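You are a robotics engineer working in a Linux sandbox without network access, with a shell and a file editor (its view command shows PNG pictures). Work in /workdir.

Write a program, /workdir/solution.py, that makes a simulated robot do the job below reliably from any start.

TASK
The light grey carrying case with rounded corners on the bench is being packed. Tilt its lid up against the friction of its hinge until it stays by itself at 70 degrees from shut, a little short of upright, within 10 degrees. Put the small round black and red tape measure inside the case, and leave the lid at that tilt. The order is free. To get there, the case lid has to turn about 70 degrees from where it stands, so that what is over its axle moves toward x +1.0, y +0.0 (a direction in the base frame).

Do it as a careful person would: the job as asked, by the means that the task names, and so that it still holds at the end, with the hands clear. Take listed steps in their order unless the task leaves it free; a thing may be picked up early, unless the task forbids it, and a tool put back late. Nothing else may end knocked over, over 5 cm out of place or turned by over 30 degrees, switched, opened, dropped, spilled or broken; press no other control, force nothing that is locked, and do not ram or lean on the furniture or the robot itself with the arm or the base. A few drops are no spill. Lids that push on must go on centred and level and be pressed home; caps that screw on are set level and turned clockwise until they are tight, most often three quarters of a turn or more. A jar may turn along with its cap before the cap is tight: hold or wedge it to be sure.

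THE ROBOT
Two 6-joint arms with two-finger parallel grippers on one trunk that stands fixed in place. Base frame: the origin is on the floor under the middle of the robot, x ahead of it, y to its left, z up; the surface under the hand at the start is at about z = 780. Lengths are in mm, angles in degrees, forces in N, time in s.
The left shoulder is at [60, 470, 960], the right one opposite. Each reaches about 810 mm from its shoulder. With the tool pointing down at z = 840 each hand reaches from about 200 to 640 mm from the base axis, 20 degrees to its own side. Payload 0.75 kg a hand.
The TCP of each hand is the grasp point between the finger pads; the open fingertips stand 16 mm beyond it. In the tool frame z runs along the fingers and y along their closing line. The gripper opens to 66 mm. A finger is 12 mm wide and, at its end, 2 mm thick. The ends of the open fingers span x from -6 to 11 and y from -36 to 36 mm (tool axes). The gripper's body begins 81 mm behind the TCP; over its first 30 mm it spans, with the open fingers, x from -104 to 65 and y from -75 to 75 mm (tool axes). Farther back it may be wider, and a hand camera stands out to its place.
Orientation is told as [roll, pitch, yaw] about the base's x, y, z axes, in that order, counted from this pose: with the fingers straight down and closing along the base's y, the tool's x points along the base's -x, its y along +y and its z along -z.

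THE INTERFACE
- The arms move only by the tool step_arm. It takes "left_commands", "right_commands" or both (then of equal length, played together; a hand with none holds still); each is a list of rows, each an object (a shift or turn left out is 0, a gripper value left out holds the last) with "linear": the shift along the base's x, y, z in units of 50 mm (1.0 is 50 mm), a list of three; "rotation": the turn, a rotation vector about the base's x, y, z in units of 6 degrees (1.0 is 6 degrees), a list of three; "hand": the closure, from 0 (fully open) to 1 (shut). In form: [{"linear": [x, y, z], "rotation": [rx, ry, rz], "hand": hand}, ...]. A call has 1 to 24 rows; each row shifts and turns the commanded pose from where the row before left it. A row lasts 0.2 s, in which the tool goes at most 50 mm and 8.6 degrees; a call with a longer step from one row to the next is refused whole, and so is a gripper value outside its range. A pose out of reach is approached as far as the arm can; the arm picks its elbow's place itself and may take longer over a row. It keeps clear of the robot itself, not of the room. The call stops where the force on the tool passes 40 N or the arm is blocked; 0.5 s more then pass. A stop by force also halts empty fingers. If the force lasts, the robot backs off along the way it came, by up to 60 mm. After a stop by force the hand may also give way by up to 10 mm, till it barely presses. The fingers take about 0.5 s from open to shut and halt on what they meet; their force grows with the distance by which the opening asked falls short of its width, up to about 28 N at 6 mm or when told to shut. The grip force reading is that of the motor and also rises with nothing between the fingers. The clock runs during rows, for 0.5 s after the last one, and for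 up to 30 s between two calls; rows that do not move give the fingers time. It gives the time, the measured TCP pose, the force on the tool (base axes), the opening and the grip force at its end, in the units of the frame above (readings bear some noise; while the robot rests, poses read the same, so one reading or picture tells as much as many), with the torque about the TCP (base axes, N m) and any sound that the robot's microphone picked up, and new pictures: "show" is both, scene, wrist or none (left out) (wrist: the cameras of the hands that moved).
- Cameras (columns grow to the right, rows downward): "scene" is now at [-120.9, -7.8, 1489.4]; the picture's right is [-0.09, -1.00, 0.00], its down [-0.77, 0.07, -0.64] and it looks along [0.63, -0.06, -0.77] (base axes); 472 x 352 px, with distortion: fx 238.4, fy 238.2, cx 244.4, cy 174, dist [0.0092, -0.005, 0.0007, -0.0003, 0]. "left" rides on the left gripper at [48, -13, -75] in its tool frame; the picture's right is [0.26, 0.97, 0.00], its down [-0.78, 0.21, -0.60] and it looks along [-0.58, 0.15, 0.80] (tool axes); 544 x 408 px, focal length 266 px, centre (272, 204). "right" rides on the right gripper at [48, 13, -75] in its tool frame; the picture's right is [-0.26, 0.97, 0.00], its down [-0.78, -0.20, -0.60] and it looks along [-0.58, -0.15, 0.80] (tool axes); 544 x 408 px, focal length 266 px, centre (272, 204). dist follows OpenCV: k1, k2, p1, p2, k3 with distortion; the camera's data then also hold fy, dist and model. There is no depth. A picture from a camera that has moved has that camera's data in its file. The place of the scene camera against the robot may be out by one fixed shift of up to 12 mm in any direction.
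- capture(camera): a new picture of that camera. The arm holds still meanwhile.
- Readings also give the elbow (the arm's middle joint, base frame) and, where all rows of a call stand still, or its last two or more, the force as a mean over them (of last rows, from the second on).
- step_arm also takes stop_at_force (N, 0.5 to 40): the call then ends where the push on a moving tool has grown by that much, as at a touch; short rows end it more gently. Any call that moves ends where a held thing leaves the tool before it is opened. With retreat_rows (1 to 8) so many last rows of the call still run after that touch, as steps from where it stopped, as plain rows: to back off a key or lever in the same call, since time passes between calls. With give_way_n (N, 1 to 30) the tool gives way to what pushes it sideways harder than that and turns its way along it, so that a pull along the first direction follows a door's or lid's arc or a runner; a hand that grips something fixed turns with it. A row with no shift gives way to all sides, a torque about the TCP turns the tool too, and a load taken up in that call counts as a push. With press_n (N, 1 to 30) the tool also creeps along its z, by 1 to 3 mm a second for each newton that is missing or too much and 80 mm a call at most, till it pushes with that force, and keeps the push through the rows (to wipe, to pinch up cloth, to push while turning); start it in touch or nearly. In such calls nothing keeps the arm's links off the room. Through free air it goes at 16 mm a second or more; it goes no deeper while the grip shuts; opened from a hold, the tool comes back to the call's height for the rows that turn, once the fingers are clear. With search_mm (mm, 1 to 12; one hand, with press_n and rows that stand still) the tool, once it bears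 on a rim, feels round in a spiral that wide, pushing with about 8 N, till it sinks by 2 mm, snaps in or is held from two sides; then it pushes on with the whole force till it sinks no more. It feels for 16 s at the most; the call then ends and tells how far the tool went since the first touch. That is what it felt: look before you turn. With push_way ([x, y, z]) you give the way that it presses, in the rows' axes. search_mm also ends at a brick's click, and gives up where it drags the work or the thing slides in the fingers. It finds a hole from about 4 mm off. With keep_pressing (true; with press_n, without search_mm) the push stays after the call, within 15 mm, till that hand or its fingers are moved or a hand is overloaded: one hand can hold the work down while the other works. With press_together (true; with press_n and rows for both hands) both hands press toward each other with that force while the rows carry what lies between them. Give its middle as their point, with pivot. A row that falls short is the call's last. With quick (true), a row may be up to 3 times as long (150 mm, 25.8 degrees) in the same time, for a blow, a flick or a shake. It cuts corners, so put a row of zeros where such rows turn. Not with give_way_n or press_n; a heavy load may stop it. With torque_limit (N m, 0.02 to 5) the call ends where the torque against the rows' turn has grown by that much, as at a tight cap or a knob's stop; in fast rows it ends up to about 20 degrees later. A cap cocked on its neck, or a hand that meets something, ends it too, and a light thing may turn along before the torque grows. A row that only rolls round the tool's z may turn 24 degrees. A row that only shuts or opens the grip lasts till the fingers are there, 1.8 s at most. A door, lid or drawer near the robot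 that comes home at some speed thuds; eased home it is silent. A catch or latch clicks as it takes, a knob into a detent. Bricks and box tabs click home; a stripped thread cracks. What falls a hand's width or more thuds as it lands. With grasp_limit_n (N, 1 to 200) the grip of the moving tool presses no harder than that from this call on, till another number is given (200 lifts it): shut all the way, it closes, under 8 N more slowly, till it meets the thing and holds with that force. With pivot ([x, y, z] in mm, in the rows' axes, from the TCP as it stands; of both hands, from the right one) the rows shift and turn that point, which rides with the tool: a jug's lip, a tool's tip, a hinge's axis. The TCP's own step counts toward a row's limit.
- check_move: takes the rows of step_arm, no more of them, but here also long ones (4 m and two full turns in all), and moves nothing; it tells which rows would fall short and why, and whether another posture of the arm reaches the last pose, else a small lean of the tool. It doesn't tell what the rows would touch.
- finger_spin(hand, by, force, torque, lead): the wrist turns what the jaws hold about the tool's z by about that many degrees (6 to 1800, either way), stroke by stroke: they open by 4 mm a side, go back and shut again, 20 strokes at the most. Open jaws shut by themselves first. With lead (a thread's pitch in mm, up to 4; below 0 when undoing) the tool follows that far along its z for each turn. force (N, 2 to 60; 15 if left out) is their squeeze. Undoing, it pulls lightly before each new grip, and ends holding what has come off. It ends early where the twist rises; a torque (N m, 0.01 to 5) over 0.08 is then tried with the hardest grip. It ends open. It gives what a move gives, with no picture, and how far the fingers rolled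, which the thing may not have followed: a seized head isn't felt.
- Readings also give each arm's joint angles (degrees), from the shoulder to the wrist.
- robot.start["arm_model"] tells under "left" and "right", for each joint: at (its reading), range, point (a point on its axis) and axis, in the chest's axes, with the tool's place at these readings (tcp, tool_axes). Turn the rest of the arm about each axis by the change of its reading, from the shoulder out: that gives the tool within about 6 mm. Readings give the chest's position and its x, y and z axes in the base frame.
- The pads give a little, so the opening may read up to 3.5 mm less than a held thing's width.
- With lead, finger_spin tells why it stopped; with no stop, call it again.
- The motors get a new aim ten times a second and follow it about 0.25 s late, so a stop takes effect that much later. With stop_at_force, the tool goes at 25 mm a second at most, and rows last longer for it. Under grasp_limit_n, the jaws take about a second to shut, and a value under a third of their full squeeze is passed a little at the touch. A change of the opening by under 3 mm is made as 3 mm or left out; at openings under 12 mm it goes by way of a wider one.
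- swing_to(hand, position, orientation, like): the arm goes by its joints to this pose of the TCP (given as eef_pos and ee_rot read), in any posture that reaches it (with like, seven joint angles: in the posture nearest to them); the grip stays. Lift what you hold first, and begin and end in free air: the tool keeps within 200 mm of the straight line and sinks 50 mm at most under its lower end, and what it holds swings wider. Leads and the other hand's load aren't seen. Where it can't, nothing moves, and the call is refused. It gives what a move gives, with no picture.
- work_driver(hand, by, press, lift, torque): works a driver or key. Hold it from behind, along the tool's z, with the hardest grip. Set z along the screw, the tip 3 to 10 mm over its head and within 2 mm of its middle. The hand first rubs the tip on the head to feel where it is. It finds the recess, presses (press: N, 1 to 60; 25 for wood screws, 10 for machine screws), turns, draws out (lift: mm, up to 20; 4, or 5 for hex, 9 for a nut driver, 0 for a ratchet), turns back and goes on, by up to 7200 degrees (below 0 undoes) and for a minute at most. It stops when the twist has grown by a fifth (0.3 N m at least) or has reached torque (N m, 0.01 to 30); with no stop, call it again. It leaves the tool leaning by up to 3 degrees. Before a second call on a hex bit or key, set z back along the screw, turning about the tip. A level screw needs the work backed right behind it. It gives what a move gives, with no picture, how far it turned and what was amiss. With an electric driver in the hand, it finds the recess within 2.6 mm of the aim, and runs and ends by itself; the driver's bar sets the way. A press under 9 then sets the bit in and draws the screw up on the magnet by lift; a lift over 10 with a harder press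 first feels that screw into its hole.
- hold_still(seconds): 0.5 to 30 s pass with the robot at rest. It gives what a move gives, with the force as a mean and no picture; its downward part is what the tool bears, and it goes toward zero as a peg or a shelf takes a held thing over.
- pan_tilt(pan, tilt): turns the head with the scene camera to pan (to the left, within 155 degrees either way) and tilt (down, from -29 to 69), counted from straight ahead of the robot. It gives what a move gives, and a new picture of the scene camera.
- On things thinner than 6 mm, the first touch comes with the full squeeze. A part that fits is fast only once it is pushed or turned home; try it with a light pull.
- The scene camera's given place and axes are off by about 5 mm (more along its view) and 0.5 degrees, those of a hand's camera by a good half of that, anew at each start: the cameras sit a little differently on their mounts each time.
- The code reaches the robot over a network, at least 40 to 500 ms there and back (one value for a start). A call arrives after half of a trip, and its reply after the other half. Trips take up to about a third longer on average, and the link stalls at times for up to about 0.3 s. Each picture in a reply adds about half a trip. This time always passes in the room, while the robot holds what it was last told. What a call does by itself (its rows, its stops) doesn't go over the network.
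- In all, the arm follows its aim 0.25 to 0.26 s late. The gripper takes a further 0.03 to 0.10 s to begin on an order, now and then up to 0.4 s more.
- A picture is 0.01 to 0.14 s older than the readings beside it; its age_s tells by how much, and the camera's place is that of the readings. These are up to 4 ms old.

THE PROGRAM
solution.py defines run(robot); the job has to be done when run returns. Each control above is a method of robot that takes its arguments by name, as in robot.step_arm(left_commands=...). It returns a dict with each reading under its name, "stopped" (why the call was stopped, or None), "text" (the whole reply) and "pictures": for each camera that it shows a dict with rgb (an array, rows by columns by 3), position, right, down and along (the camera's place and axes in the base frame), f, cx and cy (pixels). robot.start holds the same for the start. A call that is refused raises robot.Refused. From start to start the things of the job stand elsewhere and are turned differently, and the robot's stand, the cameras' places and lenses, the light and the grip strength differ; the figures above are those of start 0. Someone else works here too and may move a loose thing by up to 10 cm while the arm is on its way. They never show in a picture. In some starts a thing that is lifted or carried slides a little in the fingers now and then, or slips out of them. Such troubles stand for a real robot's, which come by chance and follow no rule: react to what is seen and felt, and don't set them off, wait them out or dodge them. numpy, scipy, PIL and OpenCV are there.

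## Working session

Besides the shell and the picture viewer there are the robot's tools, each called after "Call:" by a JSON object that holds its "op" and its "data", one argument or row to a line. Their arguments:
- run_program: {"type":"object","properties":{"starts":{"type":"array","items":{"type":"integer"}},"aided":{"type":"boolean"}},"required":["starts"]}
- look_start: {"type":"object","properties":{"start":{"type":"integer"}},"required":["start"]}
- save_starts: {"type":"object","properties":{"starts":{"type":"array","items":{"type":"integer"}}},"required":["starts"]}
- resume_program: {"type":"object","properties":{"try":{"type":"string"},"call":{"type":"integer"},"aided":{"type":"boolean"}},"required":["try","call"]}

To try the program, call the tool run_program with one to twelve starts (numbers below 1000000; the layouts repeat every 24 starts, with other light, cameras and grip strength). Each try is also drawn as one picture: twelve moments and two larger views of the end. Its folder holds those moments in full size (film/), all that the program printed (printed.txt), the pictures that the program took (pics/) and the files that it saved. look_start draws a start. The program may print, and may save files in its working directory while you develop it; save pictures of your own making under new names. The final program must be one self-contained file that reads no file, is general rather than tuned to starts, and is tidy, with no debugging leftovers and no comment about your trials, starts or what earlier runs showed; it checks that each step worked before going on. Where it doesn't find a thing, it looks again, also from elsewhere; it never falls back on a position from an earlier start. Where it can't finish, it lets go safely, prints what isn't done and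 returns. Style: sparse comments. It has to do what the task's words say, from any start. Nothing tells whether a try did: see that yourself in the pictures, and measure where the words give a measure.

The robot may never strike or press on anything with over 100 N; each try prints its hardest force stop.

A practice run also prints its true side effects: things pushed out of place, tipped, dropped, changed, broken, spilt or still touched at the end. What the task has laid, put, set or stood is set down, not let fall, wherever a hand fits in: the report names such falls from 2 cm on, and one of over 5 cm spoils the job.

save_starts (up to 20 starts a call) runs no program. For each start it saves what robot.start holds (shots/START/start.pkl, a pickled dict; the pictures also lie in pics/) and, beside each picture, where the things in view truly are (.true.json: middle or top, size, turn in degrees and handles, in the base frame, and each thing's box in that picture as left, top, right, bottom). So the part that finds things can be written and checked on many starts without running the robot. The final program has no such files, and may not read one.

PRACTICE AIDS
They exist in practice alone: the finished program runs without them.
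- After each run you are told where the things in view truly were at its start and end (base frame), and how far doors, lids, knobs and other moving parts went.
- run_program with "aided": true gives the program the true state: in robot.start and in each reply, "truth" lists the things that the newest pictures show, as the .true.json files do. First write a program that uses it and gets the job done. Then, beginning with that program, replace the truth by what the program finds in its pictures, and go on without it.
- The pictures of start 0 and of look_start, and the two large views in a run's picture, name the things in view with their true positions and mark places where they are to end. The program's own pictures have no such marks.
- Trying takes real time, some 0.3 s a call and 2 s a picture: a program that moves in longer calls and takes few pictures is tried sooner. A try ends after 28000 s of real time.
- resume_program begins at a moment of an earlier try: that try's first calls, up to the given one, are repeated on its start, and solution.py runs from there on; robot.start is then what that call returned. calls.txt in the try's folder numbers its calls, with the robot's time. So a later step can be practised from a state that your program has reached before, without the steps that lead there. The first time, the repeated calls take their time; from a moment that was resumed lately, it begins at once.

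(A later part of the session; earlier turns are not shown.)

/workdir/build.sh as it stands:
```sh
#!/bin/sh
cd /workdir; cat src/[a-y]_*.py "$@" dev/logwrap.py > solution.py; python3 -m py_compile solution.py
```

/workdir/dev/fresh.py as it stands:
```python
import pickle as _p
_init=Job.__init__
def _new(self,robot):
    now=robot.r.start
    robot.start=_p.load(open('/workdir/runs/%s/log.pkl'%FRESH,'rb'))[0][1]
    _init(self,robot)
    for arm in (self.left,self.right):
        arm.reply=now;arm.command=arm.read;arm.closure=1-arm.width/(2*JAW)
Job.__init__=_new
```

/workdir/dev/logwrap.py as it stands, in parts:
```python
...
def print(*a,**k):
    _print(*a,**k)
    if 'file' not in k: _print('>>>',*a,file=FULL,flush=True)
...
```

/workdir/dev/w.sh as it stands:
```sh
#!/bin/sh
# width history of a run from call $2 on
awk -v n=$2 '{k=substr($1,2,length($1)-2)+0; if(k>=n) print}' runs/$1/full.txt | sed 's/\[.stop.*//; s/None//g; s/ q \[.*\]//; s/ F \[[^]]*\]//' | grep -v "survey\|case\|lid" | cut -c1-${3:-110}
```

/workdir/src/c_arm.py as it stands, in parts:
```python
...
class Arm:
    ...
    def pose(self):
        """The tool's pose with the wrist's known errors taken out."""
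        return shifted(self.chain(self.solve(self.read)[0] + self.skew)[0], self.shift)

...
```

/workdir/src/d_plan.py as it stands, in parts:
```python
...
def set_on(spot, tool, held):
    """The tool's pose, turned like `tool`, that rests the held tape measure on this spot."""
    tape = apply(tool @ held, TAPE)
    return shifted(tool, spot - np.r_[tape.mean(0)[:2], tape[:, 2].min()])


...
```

Call:
{"op": "run_program", "data": {
  "starts": [0,7],
  "aided": true
}}

```text
start 0: the program ran to its end; ended at 184 s after 73 calls; force stops 0; side effects: none; picture: runs/029_start0/film.png
truly, at the start (base frame, mm): case lid middle [492.0, -90.0, 894.0], turned to -0.0 degrees (shut 0.0, open 105.0); tape measure middle [337.0, 144.0, 795.0], turned -155.0 degrees; regulator lead middle [370.0, 407.0, 782.0]; receiver module middle [371.0, 368.0, 784.0], turned 120.0 degrees; antistatic bag middle [431.0, 540.0, 786.0], turned 180.0 degrees; antistatic bag middle [460.0, 497.0, 788.0], turned 180.0 degrees; grey carrying case middle [483.0, -90.0, 824.0], turned 0.0 degrees; voltage regulator middle [447.0, 376.0, 784.0], turned 160.0 degrees; receiver lead middle [365.0, 302.0, 782.0]
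truly, at the end (base frame, mm): case lid middle [598.0, -87.0, 981.0], turned to 68.0 degrees (shut 0.0, open 105.0); tape measure middle [337.0, 144.0, 795.0], turned -155.0 degrees; grey carrying case top [505.0, -83.0, 786.0], turned -2.0 degrees; grey carrying case middle [495.0, -83.0, 824.0], turned -2.0 degrees; brushless motor middle [537.0, -24.0, 803.0], turned 94.0 degrees; short ruler middle [504.0, 134.0, 781.0], turned -166.0 degrees; brushless motor middle [505.0, -93.0, 803.0], turned 54.0 degrees; brushless motor middle [472.0, -162.0, 803.0], turned 14.0 degrees; battery strap middle [338.0, 196.0, 781.0], its own corners [[381.0, 177.0, 781.0], [306.0, 229.0, 781.0], [296.0, 217.0, 779.0], [371.0, 165.0, 781.0]], 100% lying open; silver hex driver middle [462.0, 234.0, 790.0], turned -14.0 degrees; three-way socket wrench middle [439.0, 316.0, 788.0], turned 112.0 degrees; receiver lead middle [365.0, 302.0, 782.0]; voltage regulator middle [447.0, 376.0, 784.0], turned 160.0 degrees; receiver module middle [371.0, 368.0, 784.0], turned 120.0 degrees; fuselage shell middle [656.0, -292.0, 848.0], turned -153.0 degrees; regulator lead middle [370.0, 407.0, 782.0]
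truly, parts that move: case lid turns from 0 (shut) to 105 (open) degrees: -0 at the start, -0 to 85.2 on the way, 68 at the end
lid set 68.0

start 7: the program ran to its end; ended at 166 s after 75 calls; force stops 0; side effects: none; picture: runs/029_start7/film.png
truly, at the start (base frame, mm): case lid middle [492.0, -40.0, 894.0], turned to -0.0 degrees (shut 0.0, open 105.0); tape measure middle [398.0, 186.0, 795.0], turned -126.0 degrees; regulator lead middle [370.0, 457.0, 782.0]; receiver module middle [371.0, 418.0, 784.0], turned 120.0 degrees; receiver lead middle [365.0, 352.0, 782.0]; voltage regulator middle [447.0, 426.0, 784.0], turned 160.0 degrees; antistatic bag middle [460.0, 547.0, 788.0], turned 180.0 degrees; three-way socket wrench middle [439.0, 366.0, 788.0], turned 112.0 degrees; antistatic bag middle [431.0, 590.0, 786.0], turned 180.0 degrees; silver hex driver middle [462.0, 284.0, 790.0], turned -14.0 degrees
truly, at the end (base frame, mm): case lid middle [593.0, -38.0, 981.0], turned to 67.6 degrees (shut 0.0, open 105.0); tape measure middle [398.0, 186.0, 795.0], turned -126.0 degrees; grey carrying case top [500.0, -36.0, 786.0], turned -1.0 degrees; grey carrying case middle [491.0, -35.0, 824.0], turned -1.0 degrees; brushless motor middle [532.0, 24.0, 803.0], turned 95.0 degrees; short ruler middle [504.0, 184.0, 781.0], turned -166.0 degrees; brushless motor middle [500.0, -46.0, 803.0], turned 55.0 degrees; brushless motor middle [469.0, -115.0, 803.0], turned 15.0 degrees; battery strap middle [338.0, 246.0, 781.0], its own corners [[381.0, 227.0, 781.0], [306.0, 279.0, 781.0], [296.0, 267.0, 779.0], [371.0, 215.0, 781.0]], 100% lying open; silver hex driver middle [462.0, 284.0, 790.0], turned -14.0 degrees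; three-way socket wrench middle [439.0, 366.0, 788.0], turned 112.0 degrees; receiver lead middle [365.0, 352.0, 782.0]; receiver module middle [371.0, 418.0, 784.0], turned 120.0 degrees; voltage regulator middle [447.0, 426.0, 784.0], turned 160.0 degrees; fuselage shell middle [655.0, -242.0, 848.0], turned -152.0 degrees; regulator lead middle [370.0, 457.0, 782.0]
truly, parts that move: case lid turns from 0 (shut) to 105 (open) degrees: -0 at the start, -0 to 85.5 on the way, 67.6 at the end
lid set 68.0
```

```bash
cd /workdir; cat > dev/x8.py <<'E'
FRESH='025_start4'
_bp=best_place
def best_place(arm,case,angle,taken,held,*a):
    spot,down,yaw=_bp(arm,case,angle,taken,held,*a)
    return spot,set_on(spot,pose(turn=(-9,0,0))@down,held),yaw
E
./build.sh dev/x8.py dev/fresh.py; grep -n pan_tilt runs/025_start4/calls.txt | head -3
```

```text
3:3 7.6 s pan_tilt
29:29 68.8 s pan_tilt
60:60 140.7 s pan_tilt
```

Call:
{"op": "resume_program", "data": {
  "try": "025_start4",
  "call": 28,
  "aided": true
}}

```text
start 4: the program ran to its end; ended at 178 s after 50 calls; force stops 0; side effects: none; picture: runs/030_start4/film.png
truly, at the start (base frame, mm): case lid middle [492.0, -40.0, 894.0], turned to -0.0 degrees (shut 0.0, open 105.0); tape measure middle [359.0, 186.0, 796.0], turned 129.0 degrees; battery strap middle [338.0, 246.0, 781.0], its own corners [[381.0, 227.0, 781.0], [307.0, 279.0, 781.0], [296.0, 267.0, 779.0], [371.0, 215.0, 780.0]], 100% lying open; grey carrying case middle [483.0, -40.0, 824.0], turned 0.0 degrees
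truly, at the end (base frame, mm): case lid middle [596.0, -39.0, 982.0], turned to 70.6 degrees (shut 0.0, open 105.0); tape measure middle [468.0, 28.0, 801.0], turned 89.0 degrees; grey carrying case top [497.0, -38.0, 786.0], turned -1.0 degrees; receiver module middle [371.0, 418.0, 784.0], turned 120.0 degrees; receiver lead middle [365.0, 352.0, 782.0]; regulator lead middle [370.0, 457.0, 782.0]; three-way socket wrench middle [439.0, 366.0, 788.0], turned 112.0 degrees; silver hex driver middle [462.0, 284.0, 790.0], turned -14.0 degrees; battery strap middle [351.0, 259.0, 782.0], its own corners [[384.0, 225.0, 781.0], [331.0, 299.0, 781.0], [318.0, 292.0, 781.0], [372.0, 219.0, 781.0]], 100% lying open; voltage regulator middle [447.0, 426.0, 784.0], turned 160.0 degrees; servo lead middle [474.0, 353.0, 782.0]; antistatic bag middle [460.0, 547.0, 788.0], turned 180.0 degrees; antistatic bag middle [431.0, 590.0, 786.0], turned 180.0 degrees
truly, parts that move: case lid turns from 0 (shut) to 105 (open) degrees: -0 at the start, -0 to 70.7 on the way, 70.6 at the end
Done: the tape measure is in the case and the lid stands at 71 degrees.
```

```bash
cd /workdir; n=$(grep -m1 " place " runs/030_start4/full.txt | sed 's/\].*//; s/\[//'); dev/w.sh 030_start4 $((n+5)) 135 | head -60
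```

```text
[35]     t 137.9 l [455.6, 32.7, 829.7] [-4.3, -15.0, -5.7] w 63.4 19.2  
[35]    TRUE tape measure [467.0, 29.0, 818.0] 89.0 9 
[36]     t 139.8 l [456.1, 32.6, 818.3] [-4.4, -14.0, -5.7] w 63.4 19.0  
[36]    TRUE tape measure [467.0, 28.0, 807.0] 89.0 9 
[36] down [-0.2  0.2  1.6]
[37]     t 141.5 l [457.0, 32.1, 816.4] [-4.2, -13.8, -5.6] w 65.9 0.1  
[37]    TRUE tape measure [468.0, 28.0, 801.0] 89.0 0 
[38]     t 142.9 l [452.7, 32.1, 815.4] [-4.3, -12.5, -5.5] w 65.9 0.0  
[39]     t 144.1 l [452.6, 32.2, 815.3] [-4.3, -12.5, -5.5] w 65.9 0.0  
[40]     t 145.4 l [450.3, 32.4, 814.8] [-4.2, -11.8, -5.9] w 65.9 0.1  
[41]     t 147.6 l [449.9, 32.5, 831.7] [-3.8, -13.6, -5.7] w 65.9 0.0  
[42] stays 0.9 [-21.6  -0.   32.6] sticks 0.64 [-9.4 -1.3 21.3]
[43]     t 150.0 l [446.7, 33.0, 869.2] [-3.6, -17.3, -5.2] w 65.9 0.0  
[44]     t 152.0 l [440.8, 30.9, 945.4] [-3.9, -22.7, -4.0] w 65.9 0.0  
[45]     t 155.1 l [383.7, 153.0, 930.4] [-3.9, -21.1, -5.0] w 65.9 0.0  
[46]     t 158.6 l [294.5, 400.3, 1157.8] [3.1, 0.2, -19.3] w 65.9 0.1  
[48]     t 170.8 l [384.2, 149.8, 984.4] [3.3, -5.7, -56.3] w 65.9 0.1  
[50]     t 177.6 l [292.4, 399.9, 1160.6] [3.8, 0.6, -18.7] w 65.9 0.1  
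```

```bash
cd /workdir; python3 - <<'E'
import pickle
L=pickle.load(open('runs/030_start4/log.pkl','rb'));o=None
for k,(tag,r) in enumerate(L):
    for t in r.get('truth') or []:
        if t['name']=='battery strap' and t.get('centre')!=o: o=t.get('centre');print(k,{a:b for a,b in t.items() if a!='box'})
E
dev/w.sh 030_start4 7 125 | head -42
```

```text
0 {'name': 'battery strap', 'centre': [338.0, 246.0, 781.0], 'corners': [[371.0, 215.0, 780.0], [381.0, 227.0, 781.0], [307.0, 279.0, 781.0], [296.0, 267.0, 779.0]], 'top_z': 783.0, 'own_corners': [[381.0, 227.0, 781.0], [307.0, 279.0, 781.0], [296.0, 267.0, 779.0], [371.0, 215.0, 780.0]], 'lies_open': 1.0}
19 {'name': 'battery strap', 'centre': [340.0, 248.0, 781.0], 'corners': [[371.0, 216.0, 780.0], [382.0, 226.0, 781.0], [310.0, 282.0, 781.0], [299.0, 271.0, 780.0]], 'top_z': 783.0, 'own_corners': [[382.0, 226.0, 781.0], [310.0, 282.0, 781.0], [299.0, 271.0, 780.0], [371.0, 216.0, 780.0]], 'lies_open': 1.0}
21 {'name': 'battery strap', 'centre': [349.0, 255.0, 782.0], 'corners': [[371.0, 217.0, 780.0], [384.0, 224.0, 781.0], [327.0, 295.0, 781.0], [314.0, 286.0, 781.0]], 'top_z': 785.0, 'own_corners': [[384.0, 224.0, 781.0], [327.0, 295.0, 781.0], [314.0, 286.0, 781.0], [371.0, 217.0, 780.0]], 'lies_open': 1.0}
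24 {'name': 'battery strap', 'centre': [351.0, 259.0, 782.0], 'corners': [[372.0, 219.0, 781.0], [384.0, 225.0, 781.0], [331.0, 299.0, 781.0], [318.0, 292.0, 781.0]], 'top_z': 783.0, 'own_corners': [[384.0, 225.0, 781.0], [331.0, 299.0, 781.0], [318.0, 292.0, 781.0], [372.0, 219.0, 781.0]], 'lies_open': 1.0}
[7] spot [357.7 183.6 780. ] [364.6 192.8 777.7]
[7] side (np.float64(9.913903350871138), 270) 129.54
[8]     t 98.0 l [345.0, 176.1, 905.6] [4.9, -11.8, 32.1] w 65.9 0.0  
[9] tape [363.7 192.  776.7] tip [-25.7   3.8 108.3] [ 1.5  0.1 -0.5] 0.92
[10]     t 100.7 l [337.4, 173.2, 842.4] [4.5, -11.9, 32.3] w 65.9 0.0  
[11]     t 102.0 l [341.1, 167.9, 841.6] [3.3, -11.9, 32.4] w 65.9 0.1  
[12] tape [363.4 192.8 776.5] tip [-34.   -1.2  44.7] [ 0.2 -0.2  0.3] 0.99
[13]     t 104.6 l [340.8, 167.8, 808.7] [2.6, -11.8, 32.0] w 65.9 0.1  
[14] tape [363.8 192.5 778.2] tip [-33.8  -1.1  10.6] [-0.2  0.   0.5] 0.96
[15]     t 107.1 l [347.7, 175.3, 808.2] [3.1, -11.7, 31.9] w 65.9 0.1  
[16]     t 108.3 l [349.4, 177.6, 808.4] [3.2, -11.7, 31.0] w 65.9 0.1  
[17]     t 109.6 l [347.9, 177.6, 809.4] [3.4, -11.6, 31.4] w 65.9 0.0  
[18] tape [363.4 192.8 776.4] tip [-21.9   1.7  12.8] [ 0.3 -0.  -0.6] 0.96
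[19]     t 112.3 l [358.5, 184.8, 810.4] [3.1, -11.4, 31.8] w 65.9 0.1  
[19]    TRUE tape measure [360.0, 187.0, 796.0] 130.0 1 
[20] tape [364.6 193.8 777.1] tip [-10.6   0.2  13.1] [-0.1  0.1 -1.1] 0.97
[21]     t 114.5 l [361.4, 187.3, 810.2] [3.0, -11.4, 32.8] w 65.9 0.0  
[21]    TRUE tape measure [363.0, 190.0, 796.0] 131.0 0 
[22] tape [367.3 196.2 777. ] tip [-10.4   0.1  13. ] [-0.1 -0.1 -0.9] 0.95
[23]     t 117.0 l [361.8, 187.4, 810.0] [3.0, -11.4, 32.9] w 65.3 18.8  
[24]     t 118.8 l [360.4, 188.7, 827.4] [3.2, -11.3, 33.0] w 65.3 19.3  
[24]    TRUE tape measure [361.0, 191.0, 813.0] 131.0 0 
[25]    TRUE tape measure [362.0, 191.0, 813.0] 131.0 0 
[25] tape [365.8 197.5 794.3] tip [-10.3   0.   12.8] [-0.6  0.1 -1.3] 0.85
[26]     t 121.5 l [361.2, 189.6, 926.4] [3.2, -11.7, 33.8] w 65.3 19.2  
[26]    TRUE tape measure [362.0, 192.0, 912.0] 131.0 0 
[27]     t 125.0 l [385.5, 153.9, 925.0] [-3.8, -20.8, -4.8] w 65.3 19.2  
[27]    TRUE tape measure [393.0, 150.0, 915.0] 90.0 14 
[28] tape [399.2 152.5 896.1] tip [-10.3   0.1  12.9] [-0.1 -0.1 -1.2] 0.91
[29]     t 128.3 l [452.8, 36.9, 915.7] [-3.3, -21.1, -4.7] w 63.4 19.8  
[29]    TRUE tape measure [464.0, 34.0, 905.0] 89.0 11 
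[30] tape [467.6  34.  885.5] tip [-14.    0.1  13.1] [ 0.1 -5.1 -0.7] 0.92
[30] place [-33.  66.   6.] [ -9.2 -11.9   1.9] 548.47
[31]     t 131.0 l [447.6, 32.6, 919.5] [-3.4, -20.9, -4.0] w 63.4 19.3  
[31]    TRUE tape measure [459.0, 29.0, 909.0] 90.0 10 
[32]     t 133.7 l [456.8, 33.4, 861.2] [-4.0, -17.3, -5.2] w 63.4 19.3  
[32]    TRUE tape measure [468.0, 30.0, 850.0] 89.0 9 
[33]     t 134.9 l [453.0, 30.9, 860.3] [-4.0, -17.2, -5.2] w 63.4 20.2  
[33]    TRUE tape measure [464.0, 27.0, 849.0] 89.0 9 
[34] tape [467.2  27.9 829.4] tip [-14.6  -0.1  13.6] [-0.1 -4.9 -0.4] 0.94
[35]     t 137.9 l [455.6, 32.7, 829.7] [-4.3, -15.0, -5.7] w 63.4 19.2  
[35]    TRUE tape measure [467.0, 29.0, 818.0] 89.0 9 
```

```bash
cd /workdir && ls -la && ls src dev runs && cat build.sh && wc -l src/*.py
```

```text
total 100
drwxr-xr-x  9 agent agent  4096 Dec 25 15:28 .
drwxr-xr-x 22 root  root   4096 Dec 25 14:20 ..
drwxr-xr-x  2 agent agent  4096 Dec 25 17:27 __pycache__
-rwxr-xr-x  1 agent agent   111 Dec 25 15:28 build.sh
drwxr-xr-x  5 agent agent  4096 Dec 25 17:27 dev
drwxr-xr-x  2 agent agent  4096 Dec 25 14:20 pics
drwxr-xr-x 65 agent agent  4096 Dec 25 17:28 runs
drwxr-xr-x 42 agent agent  4096 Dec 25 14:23 shots
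-rw-r--r--  1 agent agent 58133 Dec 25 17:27 solution.py
drwxr-xr-x  2 agent agent  4096 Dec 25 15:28 src
drwxr-xr-x  3 agent agent  4096 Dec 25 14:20 start0
dev:
R.pkl
V.pkl
base.py
cam.py
case.pkl
crop.py
e1.py
e2.py
e3.py
e4.py
e5.py
e6.py
e7.py
fing.pkl
fresh.py
kin.py
logwrap.py
m0.png
m1.png
mont.py
new.py
o1.txt
off.py
src_v1
src_v2
src_v3
summ.py
t1.py
t10.py
t11.py
t12.py
t13.py
t14.py
t15.py
t16.py
t17.py
t18.py
t19.py
t2.py
t20.py
t21.py
t22.py
t23.py
t24.py
t25.py
t26.py
t27.py
t28.py
t29.py
t3.py
t30.py
t31.py
t4.py
t40.py
t41.py
t42.py
t5.py
t6.py
t7.py
t8.py
t9.py
v.png
v2.png
w.sh
x1.py
x2.py
x3.py
x4.py
x5.py
x6.py
x7.py
x8.py
xs.pkl

runs:
003_start0
004_start0
005_start0
006_start0
007_start0
008_start0
009_start0
010_start0
011_start0
011_start1
012_start10
012_start11
012_start12
012_start13
012_start2
012_start3
012_start4
012_start5
012_start6
012_start7
012_start8
012_start9
013_start11
013_start14
013_start15
013_start2
013_start4
013_start6
014_start4
015_start4
016_start4
017_start11
017_start16
017_start17
017_start18
017_start2
017_start4
018_start19
018_start20
018_start21
018_start22
018_start23
018_start24
018_start25
018_start26
019_start20
020_start20
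021_start20
022_start20
023_start20
024_start20
025_start18
025_start20
025_start21
025_start24
025_start3
025_start4
026_start20
027_start20
028_start4
029_start0
029_start7
030_start4

src:
a_core.py
b_case.py
b_tape.py
c_arm.py
d_plan.py
e_job.py
#!/bin/sh
cd /workdir; cat src/[a-y]_*.py "$@" dev/logwrap.py > solution.py; python3 -m py_compile solution.py
  329 src/a_core.py
  154 src/b_case.py
   76 src/b_tape.py
  212 src/c_arm.py
   66 src/d_plan.py
  354 src/e_job.py
 1191 total
```

```bash
cd /workdir && cat src/a_core.py src/b_case.py
```

```text
"""Tilts the case lid up to 70 degrees and puts the tape measure into the case."""
import cv2
import numpy as np
from scipy.spatial import cKDTree
from scipy.spatial.transform import Rotation

BENCH = 780.0


class Trouble(Exception):
    """A step that could not be done."""


# ---------------------------------------------------------------- poses (4 x 4, mm and degrees)

def pose(at=(0, 0, 0), turn=(0, 0, 0)):
    T = np.eye(4)
    T[:3, :3] = Rotation.from_rotvec(turn, degrees=True).as_matrix()
    T[:3, 3] = at
    return T


def tool_pose(at, rpy):
    T = pose(at)
    T[:3, :3] = Rotation.from_euler("xyz", rpy, degrees=True).as_matrix() @ np.diag([-1.0, 1, -1])
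    return T


def shifted(T, by):
    return pose(by) @ T


def apply(T, X):
    return np.asarray(X, float) @ T[:3, :3].T + T[:3, 3]


def turn_between(A, B):
    return Rotation.from_matrix(B[:3, :3] @ A[:3, :3].T).as_rotvec(degrees=True)


def blend(A, B, t):
    T = pose(turn=t * turn_between(A, B)) @ A
    T[:3, 3] = (1 - t) * A[:3, 3] + t * B[:3, 3]
    return T


def yaw_of(T):
    return np.degrees(np.arctan2(T[1, 0], T[0, 0]))


def wrap(angle, period=360.0):
    return (angle + period / 2) % period - period / 2


def unit(v):
    return v / np.maximum(np.linalg.norm(v, axis=-1, keepdims=True), 1e-9)


inv = np.linalg.inv
norm = np.linalg.norm


# ---------------------------------------------------------------- pictures and edge fitting

class View:
    """A picture with its camera; `frame` is the camera's pose."""

    def __init__(self, pic, frame=None):
        self.rgb = np.asarray(pic["rgb"])
        self.f = np.array([pic["f"], pic.get("fy", pic["f"])])
        self.centre = np.array([pic["cx"], pic["cy"]]) - 0.5
        self.dist = np.asarray(pic.get("dist", np.zeros(5)), float)
        if frame is None:
            frame = pose(pic["position"])
            axes = np.array([pic["right"], pic["down"], pic["along"]], float).T
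            frame[:3, :3] = Rotation.from_matrix(axes).as_matrix()
        self.frame = frame
        self.log = cv2.GaussianBlur(np.log(self.rgb.astype(np.float32) + 10), (0, 0), 0.7)
        self.blind = np.zeros(self.rgb.shape[:2], np.uint8)
        self.maps = {}

    @property
    def eye(self):
        return self.frame[:3, 3]

    def project(self, X):
        c = (np.asarray(X, float) - self.eye) @ self.frame[:3, :3]
        depth = np.maximum(c[..., 2], 1.0)
        x, y = c[..., 0] / depth, c[..., 1] / depth
        k1, k2, p1, p2, k3 = self.dist
        r = np.minimum(x * x + y * y, 3.0)
        x, y = x * k + 2 * p1 * x * y + p2 * (r + 2 * x * x), y * k + p1 * (r + 2 * y * y) + 2 * p2 * x * y
        return np.stack([x, y], -1) * self.f + self.centre + 1e4 * (c[..., 2:] < 1)

    def frames(self, uv, margin=3):
        h, w = self.blind.shape
        return (uv[..., 0] >= margin) & (uv[..., 0] < w - margin) & (uv[..., 1] >= margin) & (uv[..., 1] < h - margin)

    def pixels(self, uv):
        h, w = self.blind.shape
        return np.clip(uv[..., 1] + 0.5, 0, h - 1).astype(int), np.clip(uv[..., 0] + 0.5, 0, w - 1).astype(int)

    def sees(self, uv):
        return self.frames(uv) & (self.blind[self.pixels(uv)] == 0)

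    def sample(self, uv):
        count = uv.size // 2
        grid = np.resize(uv.astype(np.float32), (count // 1024 + 1, 1024, 2))
        values = cv2.remap(self.log, grid, None, cv2.INTER_LINEAR, borderMode=cv2.BORDER_REPLICATE)
        return values.reshape(-1, 3)[:count].reshape(uv.shape[:-1] + (3,))

    def contrast(self, uv, normal, kind, gap=0.8):
        """Strength of an edge of the given kind (see Edges) at these pixels."""
        before, after = self.sample(uv - gap * normal), self.sample(uv + gap * normal)
        step = after - before
        grey = step.mean(-1)
        colour = norm(step - grey[..., None], axis=-1)
        strength = np.where(kind == ANY, np.abs(grey), np.maximum(grey * kind, 0)) + 0.5 * colour
        if (kind == LINE).any():
            sides = np.minimum(self.sample(uv - 2 * gap * normal), self.sample(uv + 2 * gap * normal))
            strength = np.where(kind == LINE, np.maximum((sides - self.sample(uv)).mean(-1), 0), strength)
        return strength

    def near_edge(self, reach):
        """How clear an edge lies within reach of each pixel (0 to 255), for 16 ways of its normal and 8 taken either way."""
        if not self.maps:
            gx, gy = (cv2.Sobel(self.log, -1, dx, 1 - dx, scale=0.2) for dx in (1, 0))
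            maps = np.zeros((3, 8) + self.blind.shape, np.float32)
            for k, angle in enumerate(np.radians(22.5 * np.arange(8), dtype=np.float32)):
                across, along = np.cos(angle) * gx + np.sin(angle) * gy, np.cos(angle) * gy - np.sin(angle) * gx
                grey = across.mean(-1)
                either = np.abs(grey) + 0.3 * norm(across - grey[..., None], axis=-1)
                maps[:, k] = np.maximum(np.array([grey, -grey, either]) - 1.5 * np.abs(along.mean(-1)) - 0.02, 0)
            self.maps[0] = (255 * maps / (maps + 0.05) * (self.blind == 0)).astype(np.uint8).reshape(24, *self.blind.shape)
        if reach not in self.maps:
            spot = np.ones((2 * reach - 1,) * 2, np.uint8)
            self.maps[reach] = np.array([cv2.blur(cv2.dilate(m, spot), (2 * reach + 1,) * 2) for m in self.maps[0]])
        return self.maps[reach]


# Kinds of edge: either way, brighter or darker on the outer side, a thin dark line.
ANY, BRIGHTER, DARKER, LINE = 0, 1, -1, 2


class Edges:
    """Points on a thing's edges with their tangents, outer sides and kinds."""

    def __init__(self, parts):
        """parts: (points, tangents, outward, kind) each."""
        self.points, self.tangents, self.outward = (
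            np.concatenate([np.broadcast_to(p[k], np.shape(p[0])) for p in parts]).astype(float) for k in range(3))
        self.kind = np.concatenate([np.full(len(p[0]), p[3]) for p in parts])
        self.part = np.concatenate([np.full(len(p[0]), i) for i, p in enumerate(parts)])

    def seen_in(self, view, place):
        uv = view.project(place(self.points))
        along = unit(view.project(place(self.points + 0.2 * self.tangents)) - uv)
        normal = along[:, ::-1] * [1, -1]
        out = view.project(place(self.points + 0.2 * self.outward)) - uv
        return uv, np.where((normal * out).sum(-1, keepdims=True) < 0, -normal, normal)


def segment(a, b, n, outward, kind):
    a, b = np.array(a, float), np.array(b, float)
    return np.linspace(a, b, n), unit(b - a), np.array(outward, float), kind


class Fit:
    def __init__(self, x, edges, seen, matched, uv):
        self.x, self.part, self.seen, self.matched, self.uv = x, edges.part, seen, matched, uv

    def share(self, *parts):
        """Share of the visible points of these parts (all by default) that lie on an edge."""
        chosen = self.seen & (np.isin(self.part, parts) if parts else True)
        return self.matched[chosen].sum() / max(chosen.sum(), 4)


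def fit_edges(view, edges_at, place_at, x, pull, reaches, floor=0.05):
    """Moves the parameters x till the edges lie on those in the picture.

    edges_at(x) gives the visible Edges, place_at(x) the function that takes them to the view's frame.
    The matrix `pull` draws x toward zero.
    """
    for reach in reaches:
        edges = edges_at(x)
        uv, normal = edges.seen_in(view, place_at(x))
        offsets = np.linspace(-reach, reach, 31)
        probes = uv[:, None] + offsets[:, None] * normal[:, None]
        strength = view.contrast(probes, normal[:, None], edges.kind[:, None])
        peaks = np.zeros_like(strength)
        middle = strength[:, 1:-1]
        peaks[:, 1:-1] = middle * (middle >= strength[:, 2:]) * (middle >= strength[:, :-2]) * (middle > floor)
        best = (np.sqrt(peaks) * np.exp(-0.5 * (offsets / reach) ** 2) * view.sees(probes)).argmax(1)
        seen = view.sees(uv)
        found = seen & (best > 0)
        target = probes[np.arange(len(uv)), best]

        def misses(at):
            return ((view.project(place_at(at)(edges.points)) - target) * normal).sum(-1)

        J = np.stack([(misses(x + d) - misses(x)) / 0.01 for d in 0.01 * np.eye(len(x))], -1)
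        for _ in range(4):
            miss = misses(x)
            weight = found / (1 + (miss / max(0.3 * reach, 0.5)) ** 2) ** 2
            H = J.T @ (weight[:, None] * J) + pull
            x = x - np.linalg.solve(H, J.T @ (weight * miss) + pull @ x)
    return Fit(x, edges, seen, found & (np.abs(misses(x)) < 0.9), view.project(place_at(x)(edges.points)))


def grid_of(*axes):
    return np.stack(np.meshgrid(*axes, indexing="ij"), -1).reshape(-1, len(axes))


def edge_scores(view, edges, T, shifts, gap):
    """How well the edges match the picture at the pose T moved by each of the shifts."""
    normal = edges.seen_in(view, lambda X: apply(T, X))[1]
    uv = view.project(apply(T, edges.points) + shifts[:, None])
    return (np.sqrt(np.minimum(view.contrast(uv, normal, edges.kind, gap), 0.6)) * view.sees(uv)).mean(1)


def best_apart(points, scores, apart, count):
    """Indices of the best scores whose points lie apart from each other."""
    scores, chosen = np.array(scores, float), []
    while len(chosen) < count and np.isfinite(scores).any():
        chosen.append(scores.argmax())
        scores[norm(points - points[chosen[-1]], axis=1) < apart] = -np.inf
    return chosen


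def search(view, edges, T, anchor, prior):
    """Shifts and turns (about the anchor) of the pose T that lay the edges on the picture's, best first."""
    uv, normal = edges.seen_in(view, lambda X: apply(T, X))
    chosen = np.flatnonzero(view.frames(uv, -25))
    if len(chosen) < 6:
        return np.zeros((1, 6))
    chosen = chosen[::len(chosen) // 180 + 1]
    kind, way = edges.kind[chosen], np.rint(np.degrees(np.arctan2(*normal[chosen].T[::-1])) / 22.5).astype(int)
    layer = np.where(np.abs(kind) == 1, (way + 8 * (kind == DARKER)) % 16, 16 + way % 8)
    middle = apply(T, anchor)
    arms = apply(T, edges.points[chosen]) - middle

    def places(x):
        turns = Rotation.from_rotvec(x[:, 3:], degrees=True).as_matrix()
        return view.project(arms @ turns.transpose(0, 2, 1) + (middle + x[:, :3])[:, None])

    J = ((places(0.01 * np.eye(6)) - places(np.zeros((1, 6)))) / 0.01 * normal[chosen]).sum(-1) / np.sqrt(len(chosen))
    rng = np.random.default_rng(0)
    count = int(np.clip(30 * np.sqrt(np.linalg.det(np.eye(6) + prior @ J @ J.T / 4)), 600, 24000))
    x = rng.normal(size=(count, 1, 6)) @ np.linalg.cholesky(prior).T
    for reach, keep in ((5, count // 120), (4, count // 200), (3, count // 400), (2, count // 800), (2, 0), (1, 0), (1, 0)):
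        uv = places(x.reshape(-1, 6))
        score = np.where(view.sees(uv), view.near_edge(reach)[(layer, *view.pixels(uv))], 75).mean(1).reshape(x.shape[:2])
        score -= 0.5 * (x @ inv(prior) * x).sum(-1)
        best = x[np.arange(len(x)), score.argmax(1)][np.argsort(-score.max(1))[:keep + 12]]
        jitter = np.linalg.cholesky(inv(J @ J.T * 12 / reach ** 2 + 6 * inv(prior)))
        x = best[:, None] + rng.normal(size=(len(best), 36, 6)) @ jitter.T
        x[:, 0] = best
    return best[best_apart(best @ J, -np.arange(len(best)), 2.0, 3)]


def refine(view, edges_from, guess, anchor, shift, aim=0.0, turn=0.0, trust=1.0):
    """A thing's pose near the guess, and the fit. edges_from(eye) gives its Edges.

    shift and turn tell how far off the thing may be, aim how far the camera may be turned from its reading.
    """
    def frame(x):
        middle = apply(guess, anchor)
        return pose(middle + x[:3], x[3:]) @ pose(-middle) @ guess

    def edges_at(x):
        return edges_from(apply(inv(frame(x)), view.eye))

    def place_at(x):
        T = frame(x)
        return lambda X: apply(T, X)

    swing = aim * np.c_[np.radians(np.cross(np.eye(3), apply(guess, anchor) - view.eye)), np.eye(3)]
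    prior = swing.T @ swing + np.diag(np.r_[shift * np.ones(3), turn * np.ones(3)] ** 2 + 1e-3)
    fits = [fit_edges(view, edges_at, place_at, x, trust * inv(prior), (4, 3, 2.5, 2, 1.5, 1.5))
            for x in search(view, edges_at(np.zeros(6)), guess, anchor, prior)]
    fit = max(fits, key=lambda f: f.matched.sum())
    return frame(fit.x), fit


# ---------------------------------------------------------------- the fingers, as the hand's camera sees them

JAW = 33.0
TIP = np.array([3.3, 0.0, 16.0])


def finger_edges():
    """Edges of both open fingers, in the tool frame."""
    parts = []
    for side in (-1, 1):
        for a, b, n, outward, kind in (
                ((6.0, 0.0, 15.9), (0.0, 0.0, 15.8), 5, (0, 0, 1), BRIGHTER),
                ((-2.15, 0.16, 13.7), (-18.8, 4.6, -32.9), 20, (-1, 0, 0), BRIGHTER),
                ((8.7, 3.95, 12.5), (15.6, 17.89, -20.95), 16, (1, 1, 1), BRIGHTER),
                ((0.76, 2.25, -4.5), (-14.2, 6.14, -47.5), 12, (-1, 0, 0), ANY)):
            a, b = ((np.array(p) + [0, JAW, 0]) * [1, side, 1] for p in (a, b))
            parts.append(segment(a, b, n, np.array(outward) * [1, side, 1], kind))
    return Edges(parts)


def finger_mask(view, tool, width):
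    """Pixels that the fingers hide or border on."""
    outline = np.array([[8, 0, 16], [-1.5, 0, 16], [8, 2.7, 16], [-1.5, 2.7, 16], [-26, 6.5, -53], [-26, 32, -53],
                        [21, 5.5, -41], [21, 27, -41], [24, 8, -58], [24, 33, -58], [-24, 8, -62]])
    mask = np.zeros(view.rgb.shape[:2], np.uint8)
    for side in (-1, 1):
        uv = view.project(apply(tool, (outline + [0, width / 2, 0]) * [1, side, 1]))
        cv2.fillConvexPoly(mask, cv2.convexHull(np.clip(uv, -4000, 4000).astype(np.int32)), 1)
    return cv2.dilate(mask, np.ones((7, 7), np.uint8))


def calibrate_camera(pic, mount):
    """The camera's pose on the hand, found from the open fingers in its picture, or None."""
    view, edges = View(pic, mount), finger_edges()
    grid = np.arange(-9, 9.1, 1.2)
    shifts = np.stack(np.meshgrid(grid, grid, grid), -1).reshape(-1, 3)
    normal = edges.seen_in(view, lambda X: X)[1]
    uv = view.project(edges.points + shifts[:, None])
    start = shifts[np.sqrt(view.contrast(uv, normal, edges.kind, 2.0)).mean(1).argmax()]
    fit = fit_edges(view, lambda x: edges, lambda x: lambda X: apply(pose(x[:3], x[3:]), X), np.r_[start, 0, 0, 0],
                    np.diag([0.016] * 3 + [2] * 3), (5, 3, 2, 1.5))
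    return inv(pose(fit.x[:3], fit.x[3:])) @ mount if fit.share() > 0.7 else None


# ---------------------------------------------------------------- the case (its origin is under its middle, x to the hinge)

CASE_HALF, RIM = np.array([110.3, 159.0]), 88.0
WALL, FLOOR = 8.3, 6.0
HINGE = np.array([112.5, 0, RIM + 0.7])


def rounded(half, radius, z):
    """A rounded rectangle at the height z."""
    t = np.radians(np.add.outer([0, 90, 180, 270], np.linspace(0, 90, 5))).ravel()
    corners = np.repeat([[1, 1], [-1, 1], [-1, -1], [1, -1]], 5, 0) * (np.array(half) - radius)
    return np.c_[corners + radius * np.c_[np.cos(t), np.sin(t)], np.full(20, z)]


def shell(*levels):
    """The case's outline, set in by so much at each height."""
    return np.concatenate([rounded(CASE_HALF - inset, 32.5 - 0.6 * inset, z) for inset, z in levels])


def on_front(y, z, half, radius, *xs):
    return np.concatenate([rounded(half, radius, x)[:, [2, 0, 1]] + [0, y, z] for x in xs])


BODY, BODY_BAND = shell((4.8, 75.3), (14.6, 3.2)), shell((0, 75.3), (0, RIM))
LID, LID_BAND = shell((6, 98.4), (10.3, 120), (20.5, 123.9)), shell((0, RIM), (0, 98.4))
LIP = on_front(0, 94.7, (30.4, 2), 1.9, -110.3, -116.2)
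LATCH = on_front(105.9, 67, (23.6, 18.5), 4.4, -103.7, -124.4)
BADGE = on_front(-30.2, 26.8, (25, 11.5), 0.1, -102.1)
STICKER = rounded((8.7, 14.3), 0.1, 123.9) + [-20.2, -30.5, 0]


def lid_frame(angle):
    return pose(HINGE) @ pose(turn=(0, angle, 0)) @ pose(-HINGE)


def case_edges(eye, angle=0.0):
    """The edges seen from `eye` with the lid at this angle."""
    turn, up = lid_frame(angle), np.array([0, 0, 1.0])
    ways = np.array([unit([0, 0, RIM] - eye), -up, turn[:3, 2]])
    parts = []

    def flat(X, body):
        """The points as the eye sees them when it faces that body."""
        ahead = ways[(unit(body - eye) @ ways.T).min(0).argmax()]
        across = unit(np.cross(ahead, [0.01, 1, 0.02]))
        return (X - eye) @ np.c_[across, np.cross(ahead, across)] / np.maximum((X - eye) @ ahead, 1)[:, None]

    def hull(X):
        return X[cv2.convexHull(flat(X, X).astype(np.float32), returnPoints=False)[:, 0]]

    def add(corners, kind, hidden_by, up=None):
        """A closed line; with `up`, a line round the case of which only the near side shows."""
        sides = np.roll(corners, -1, 0) - corners
        ends = np.cumsum(norm(sides, axis=1))
        along = np.arange(0.01, ends[-1], 1.0)
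        k = np.searchsorted(ends, along)
        tangents = unit(sides[k])
        points = corners[k] + sides[k] - (ends[k] - along)[:, None] * tangents
        swept = np.cumsum(norm(np.cross(tangents, unit(points - eye)), axis=1) / norm(points - eye, axis=1))
        k = np.searchsorted(swept, np.arange(0, swept[-1], min(0.016, swept[-1] / 20)))
        points, tangents = points[k], tangents[k]
        if up is None:
            outward, keep = unit(np.cross(tangents, points - eye)), np.ones(len(k), bool)
            outward *= np.sign((outward * (points - corners.mean(0))).sum(1, keepdims=True))
        else:
            outward = np.tile(up, (len(k), 1))
            keep = (np.cross(tangents, up) * unit(eye - points)).sum(1) > 0.25
        for cover in hidden_by:
            rim = flat(hull(cover), cover)
            inward = unit(np.roll(rim, -1, 0) - rim)[:, ::-1] * [-1, 1]
            keep &= (((flat(points, cover)[:, None] - rim) * inward).sum(-1) < -0.0002).any(1)
        parts.append((points[keep], tangents[keep], outward[keep], kind))

    lid, lid_band = apply(turn, LID), apply(turn, LID_BAND)
    add(hull(LATCH), BRIGHTER, [] if eye[0] < -130 else [BODY_BAND, BODY])
    add(hull(BODY), ANY, [BODY_BAND, LATCH])
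    add(hull(lid), ANY, [lid_band, BODY_BAND])
    add(hull(BODY_BAND), ANY, [BODY, LATCH] + ([lid, lid_band] if angle == 0 else []))
    add(hull(lid_band), ANY, [BODY_BAND, lid, LATCH])
    add(shell((0, 75.3)), BRIGHTER, [LATCH], up)
    if eye[0] < -150:
        add(hull(BADGE), BRIGHTER, [BODY_BAND])
    if angle == 0:
        add(shell((0, RIM)), LINE, [LATCH, LIP], up)
        add(shell((0, 98.4)), BRIGHTER, [LATCH, LIP], up)
        add(hull(LIP), ANY, [LATCH] if eye[0] < -130 else [LID_BAND])
        if eye[2] > 170:
            add(hull(STICKER), DARKER, [])
    else:
        over = [lid_band] if apply(inv(turn), eye)[2] > RIM else []
        add(shell((WALL, RIM)), BRIGHTER, over)
        add(shell((0, RIM)), ANY, over, up)
        if over:
            add(apply(turn, shell((0, 98.4))), ANY, [], turn[:3, 2])
            add(apply(turn, shell((0, RIM))), BRIGHTER, [], turn[:3, 2])
        else:
            add(apply(turn, shell((WALL, RIM))), ANY, [])
            add(apply(turn, shell((0, RIM))), ANY, [])
    return Edges(parts)


def refine_case(view, guess, angle, shift, aim=0.0, turn=(0, 0, 1), trust=1.0):
    return refine(view, lambda eye: case_edges(eye, angle), guess, (0, 0, RIM), shift, aim, np.array(turn), trust)


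def find_case(view, angle=0.0):
    """The case's pose anywhere on the bench ahead, and the fit."""
    places = grid_of(np.arange(380, 720, 7.0), np.arange(-380, 260, 7.0), [BENCH])
    middle = places.mean(0)
    guesses, scores = [], []
    for yaw in range(-30, 31, 6):
        T = pose(middle, (0, 0, yaw))
        score = edge_scores(view, case_edges(apply(inv(T), view.eye), angle), T, places - middle, 1.8)
        for k in best_apart(places, score, 30, 3):
            guesses.append(pose(places[k], (0, 0, yaw)))
            scores.append(score[k])
    best = best_apart(np.array([T[:3, 3] for T in guesses]), scores, 10, 3)
    return max((refine_case(view, guesses[k], angle, 7, 0.5, (0, 0, 3)) for k in best), key=lambda found: found[1].matched.sum())


def lid_angle(view, case):
    """The lid's angle at which the edges match the picture best, and how well. Barely open, a lid falls shut."""
    eye, angles = apply(inv(case), view.eye), np.r_[0, np.arange(22.0, 108)]
    scores = [edge_scores(view, case_edges(eye, angle), case, np.zeros((1, 3)), 1.0)[0] for angle in angles]
    return angles[np.argmax(scores)], max(scores)


def outside_by(X):
    """How far these points lie outside the case's outline, seen from above."""
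    over = np.abs(X[..., :2]) - CASE_HALF + 32.5
    return norm(np.maximum(over, 0), axis=-1) + np.minimum(over.max(-1), 0) - 32.5


def contents(views):
    """Places on the floor where something stands. views: (view, the case's pose in it) each."""
    cells = grid_of(np.arange(-90, 91, 3.0), np.arange(-138, 139, 3.0), [0.0])
    cells = cells[outside_by(cells) < -22]
    column = cells[:, None] + np.array([[0, 0, FLOOR + z] for z in (3, 10, 17)])
    free, doubted = np.zeros((2, len(cells)), bool)
    for view, case in views:
        eye = apply(inv(case), view.eye)
        size = int(45 * view.f[0] / norm(eye)) | 1
        grey = view.log.mean(-1)
        dark = cv2.morphologyEx(grey, cv2.MORPH_BLACKHAT, cv2.getStructuringElement(cv2.MORPH_ELLIPSE, (size, size))) > 0.4
        dark = cv2.morphologyEx(dark.astype(np.uint8), cv2.MORPH_CLOSE, np.ones((size // 2 | 1,) * 2, np.uint8))
        uv = view.project(apply(case, column))
        at_rim = column + (eye - column) * ((RIM - column[..., 2:]) / (eye[2] - column[..., 2:]))
        seen = view.sees(uv) & (outside_by(at_rim) < -WALL - 2)
        hit = dark[view.pixels(uv)] > 0
        free |= (seen & ~hit).any(1)
        doubted |= (seen & hit).any(1)
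    return cells[doubted & ~free], cells[~doubted & ~free]
```

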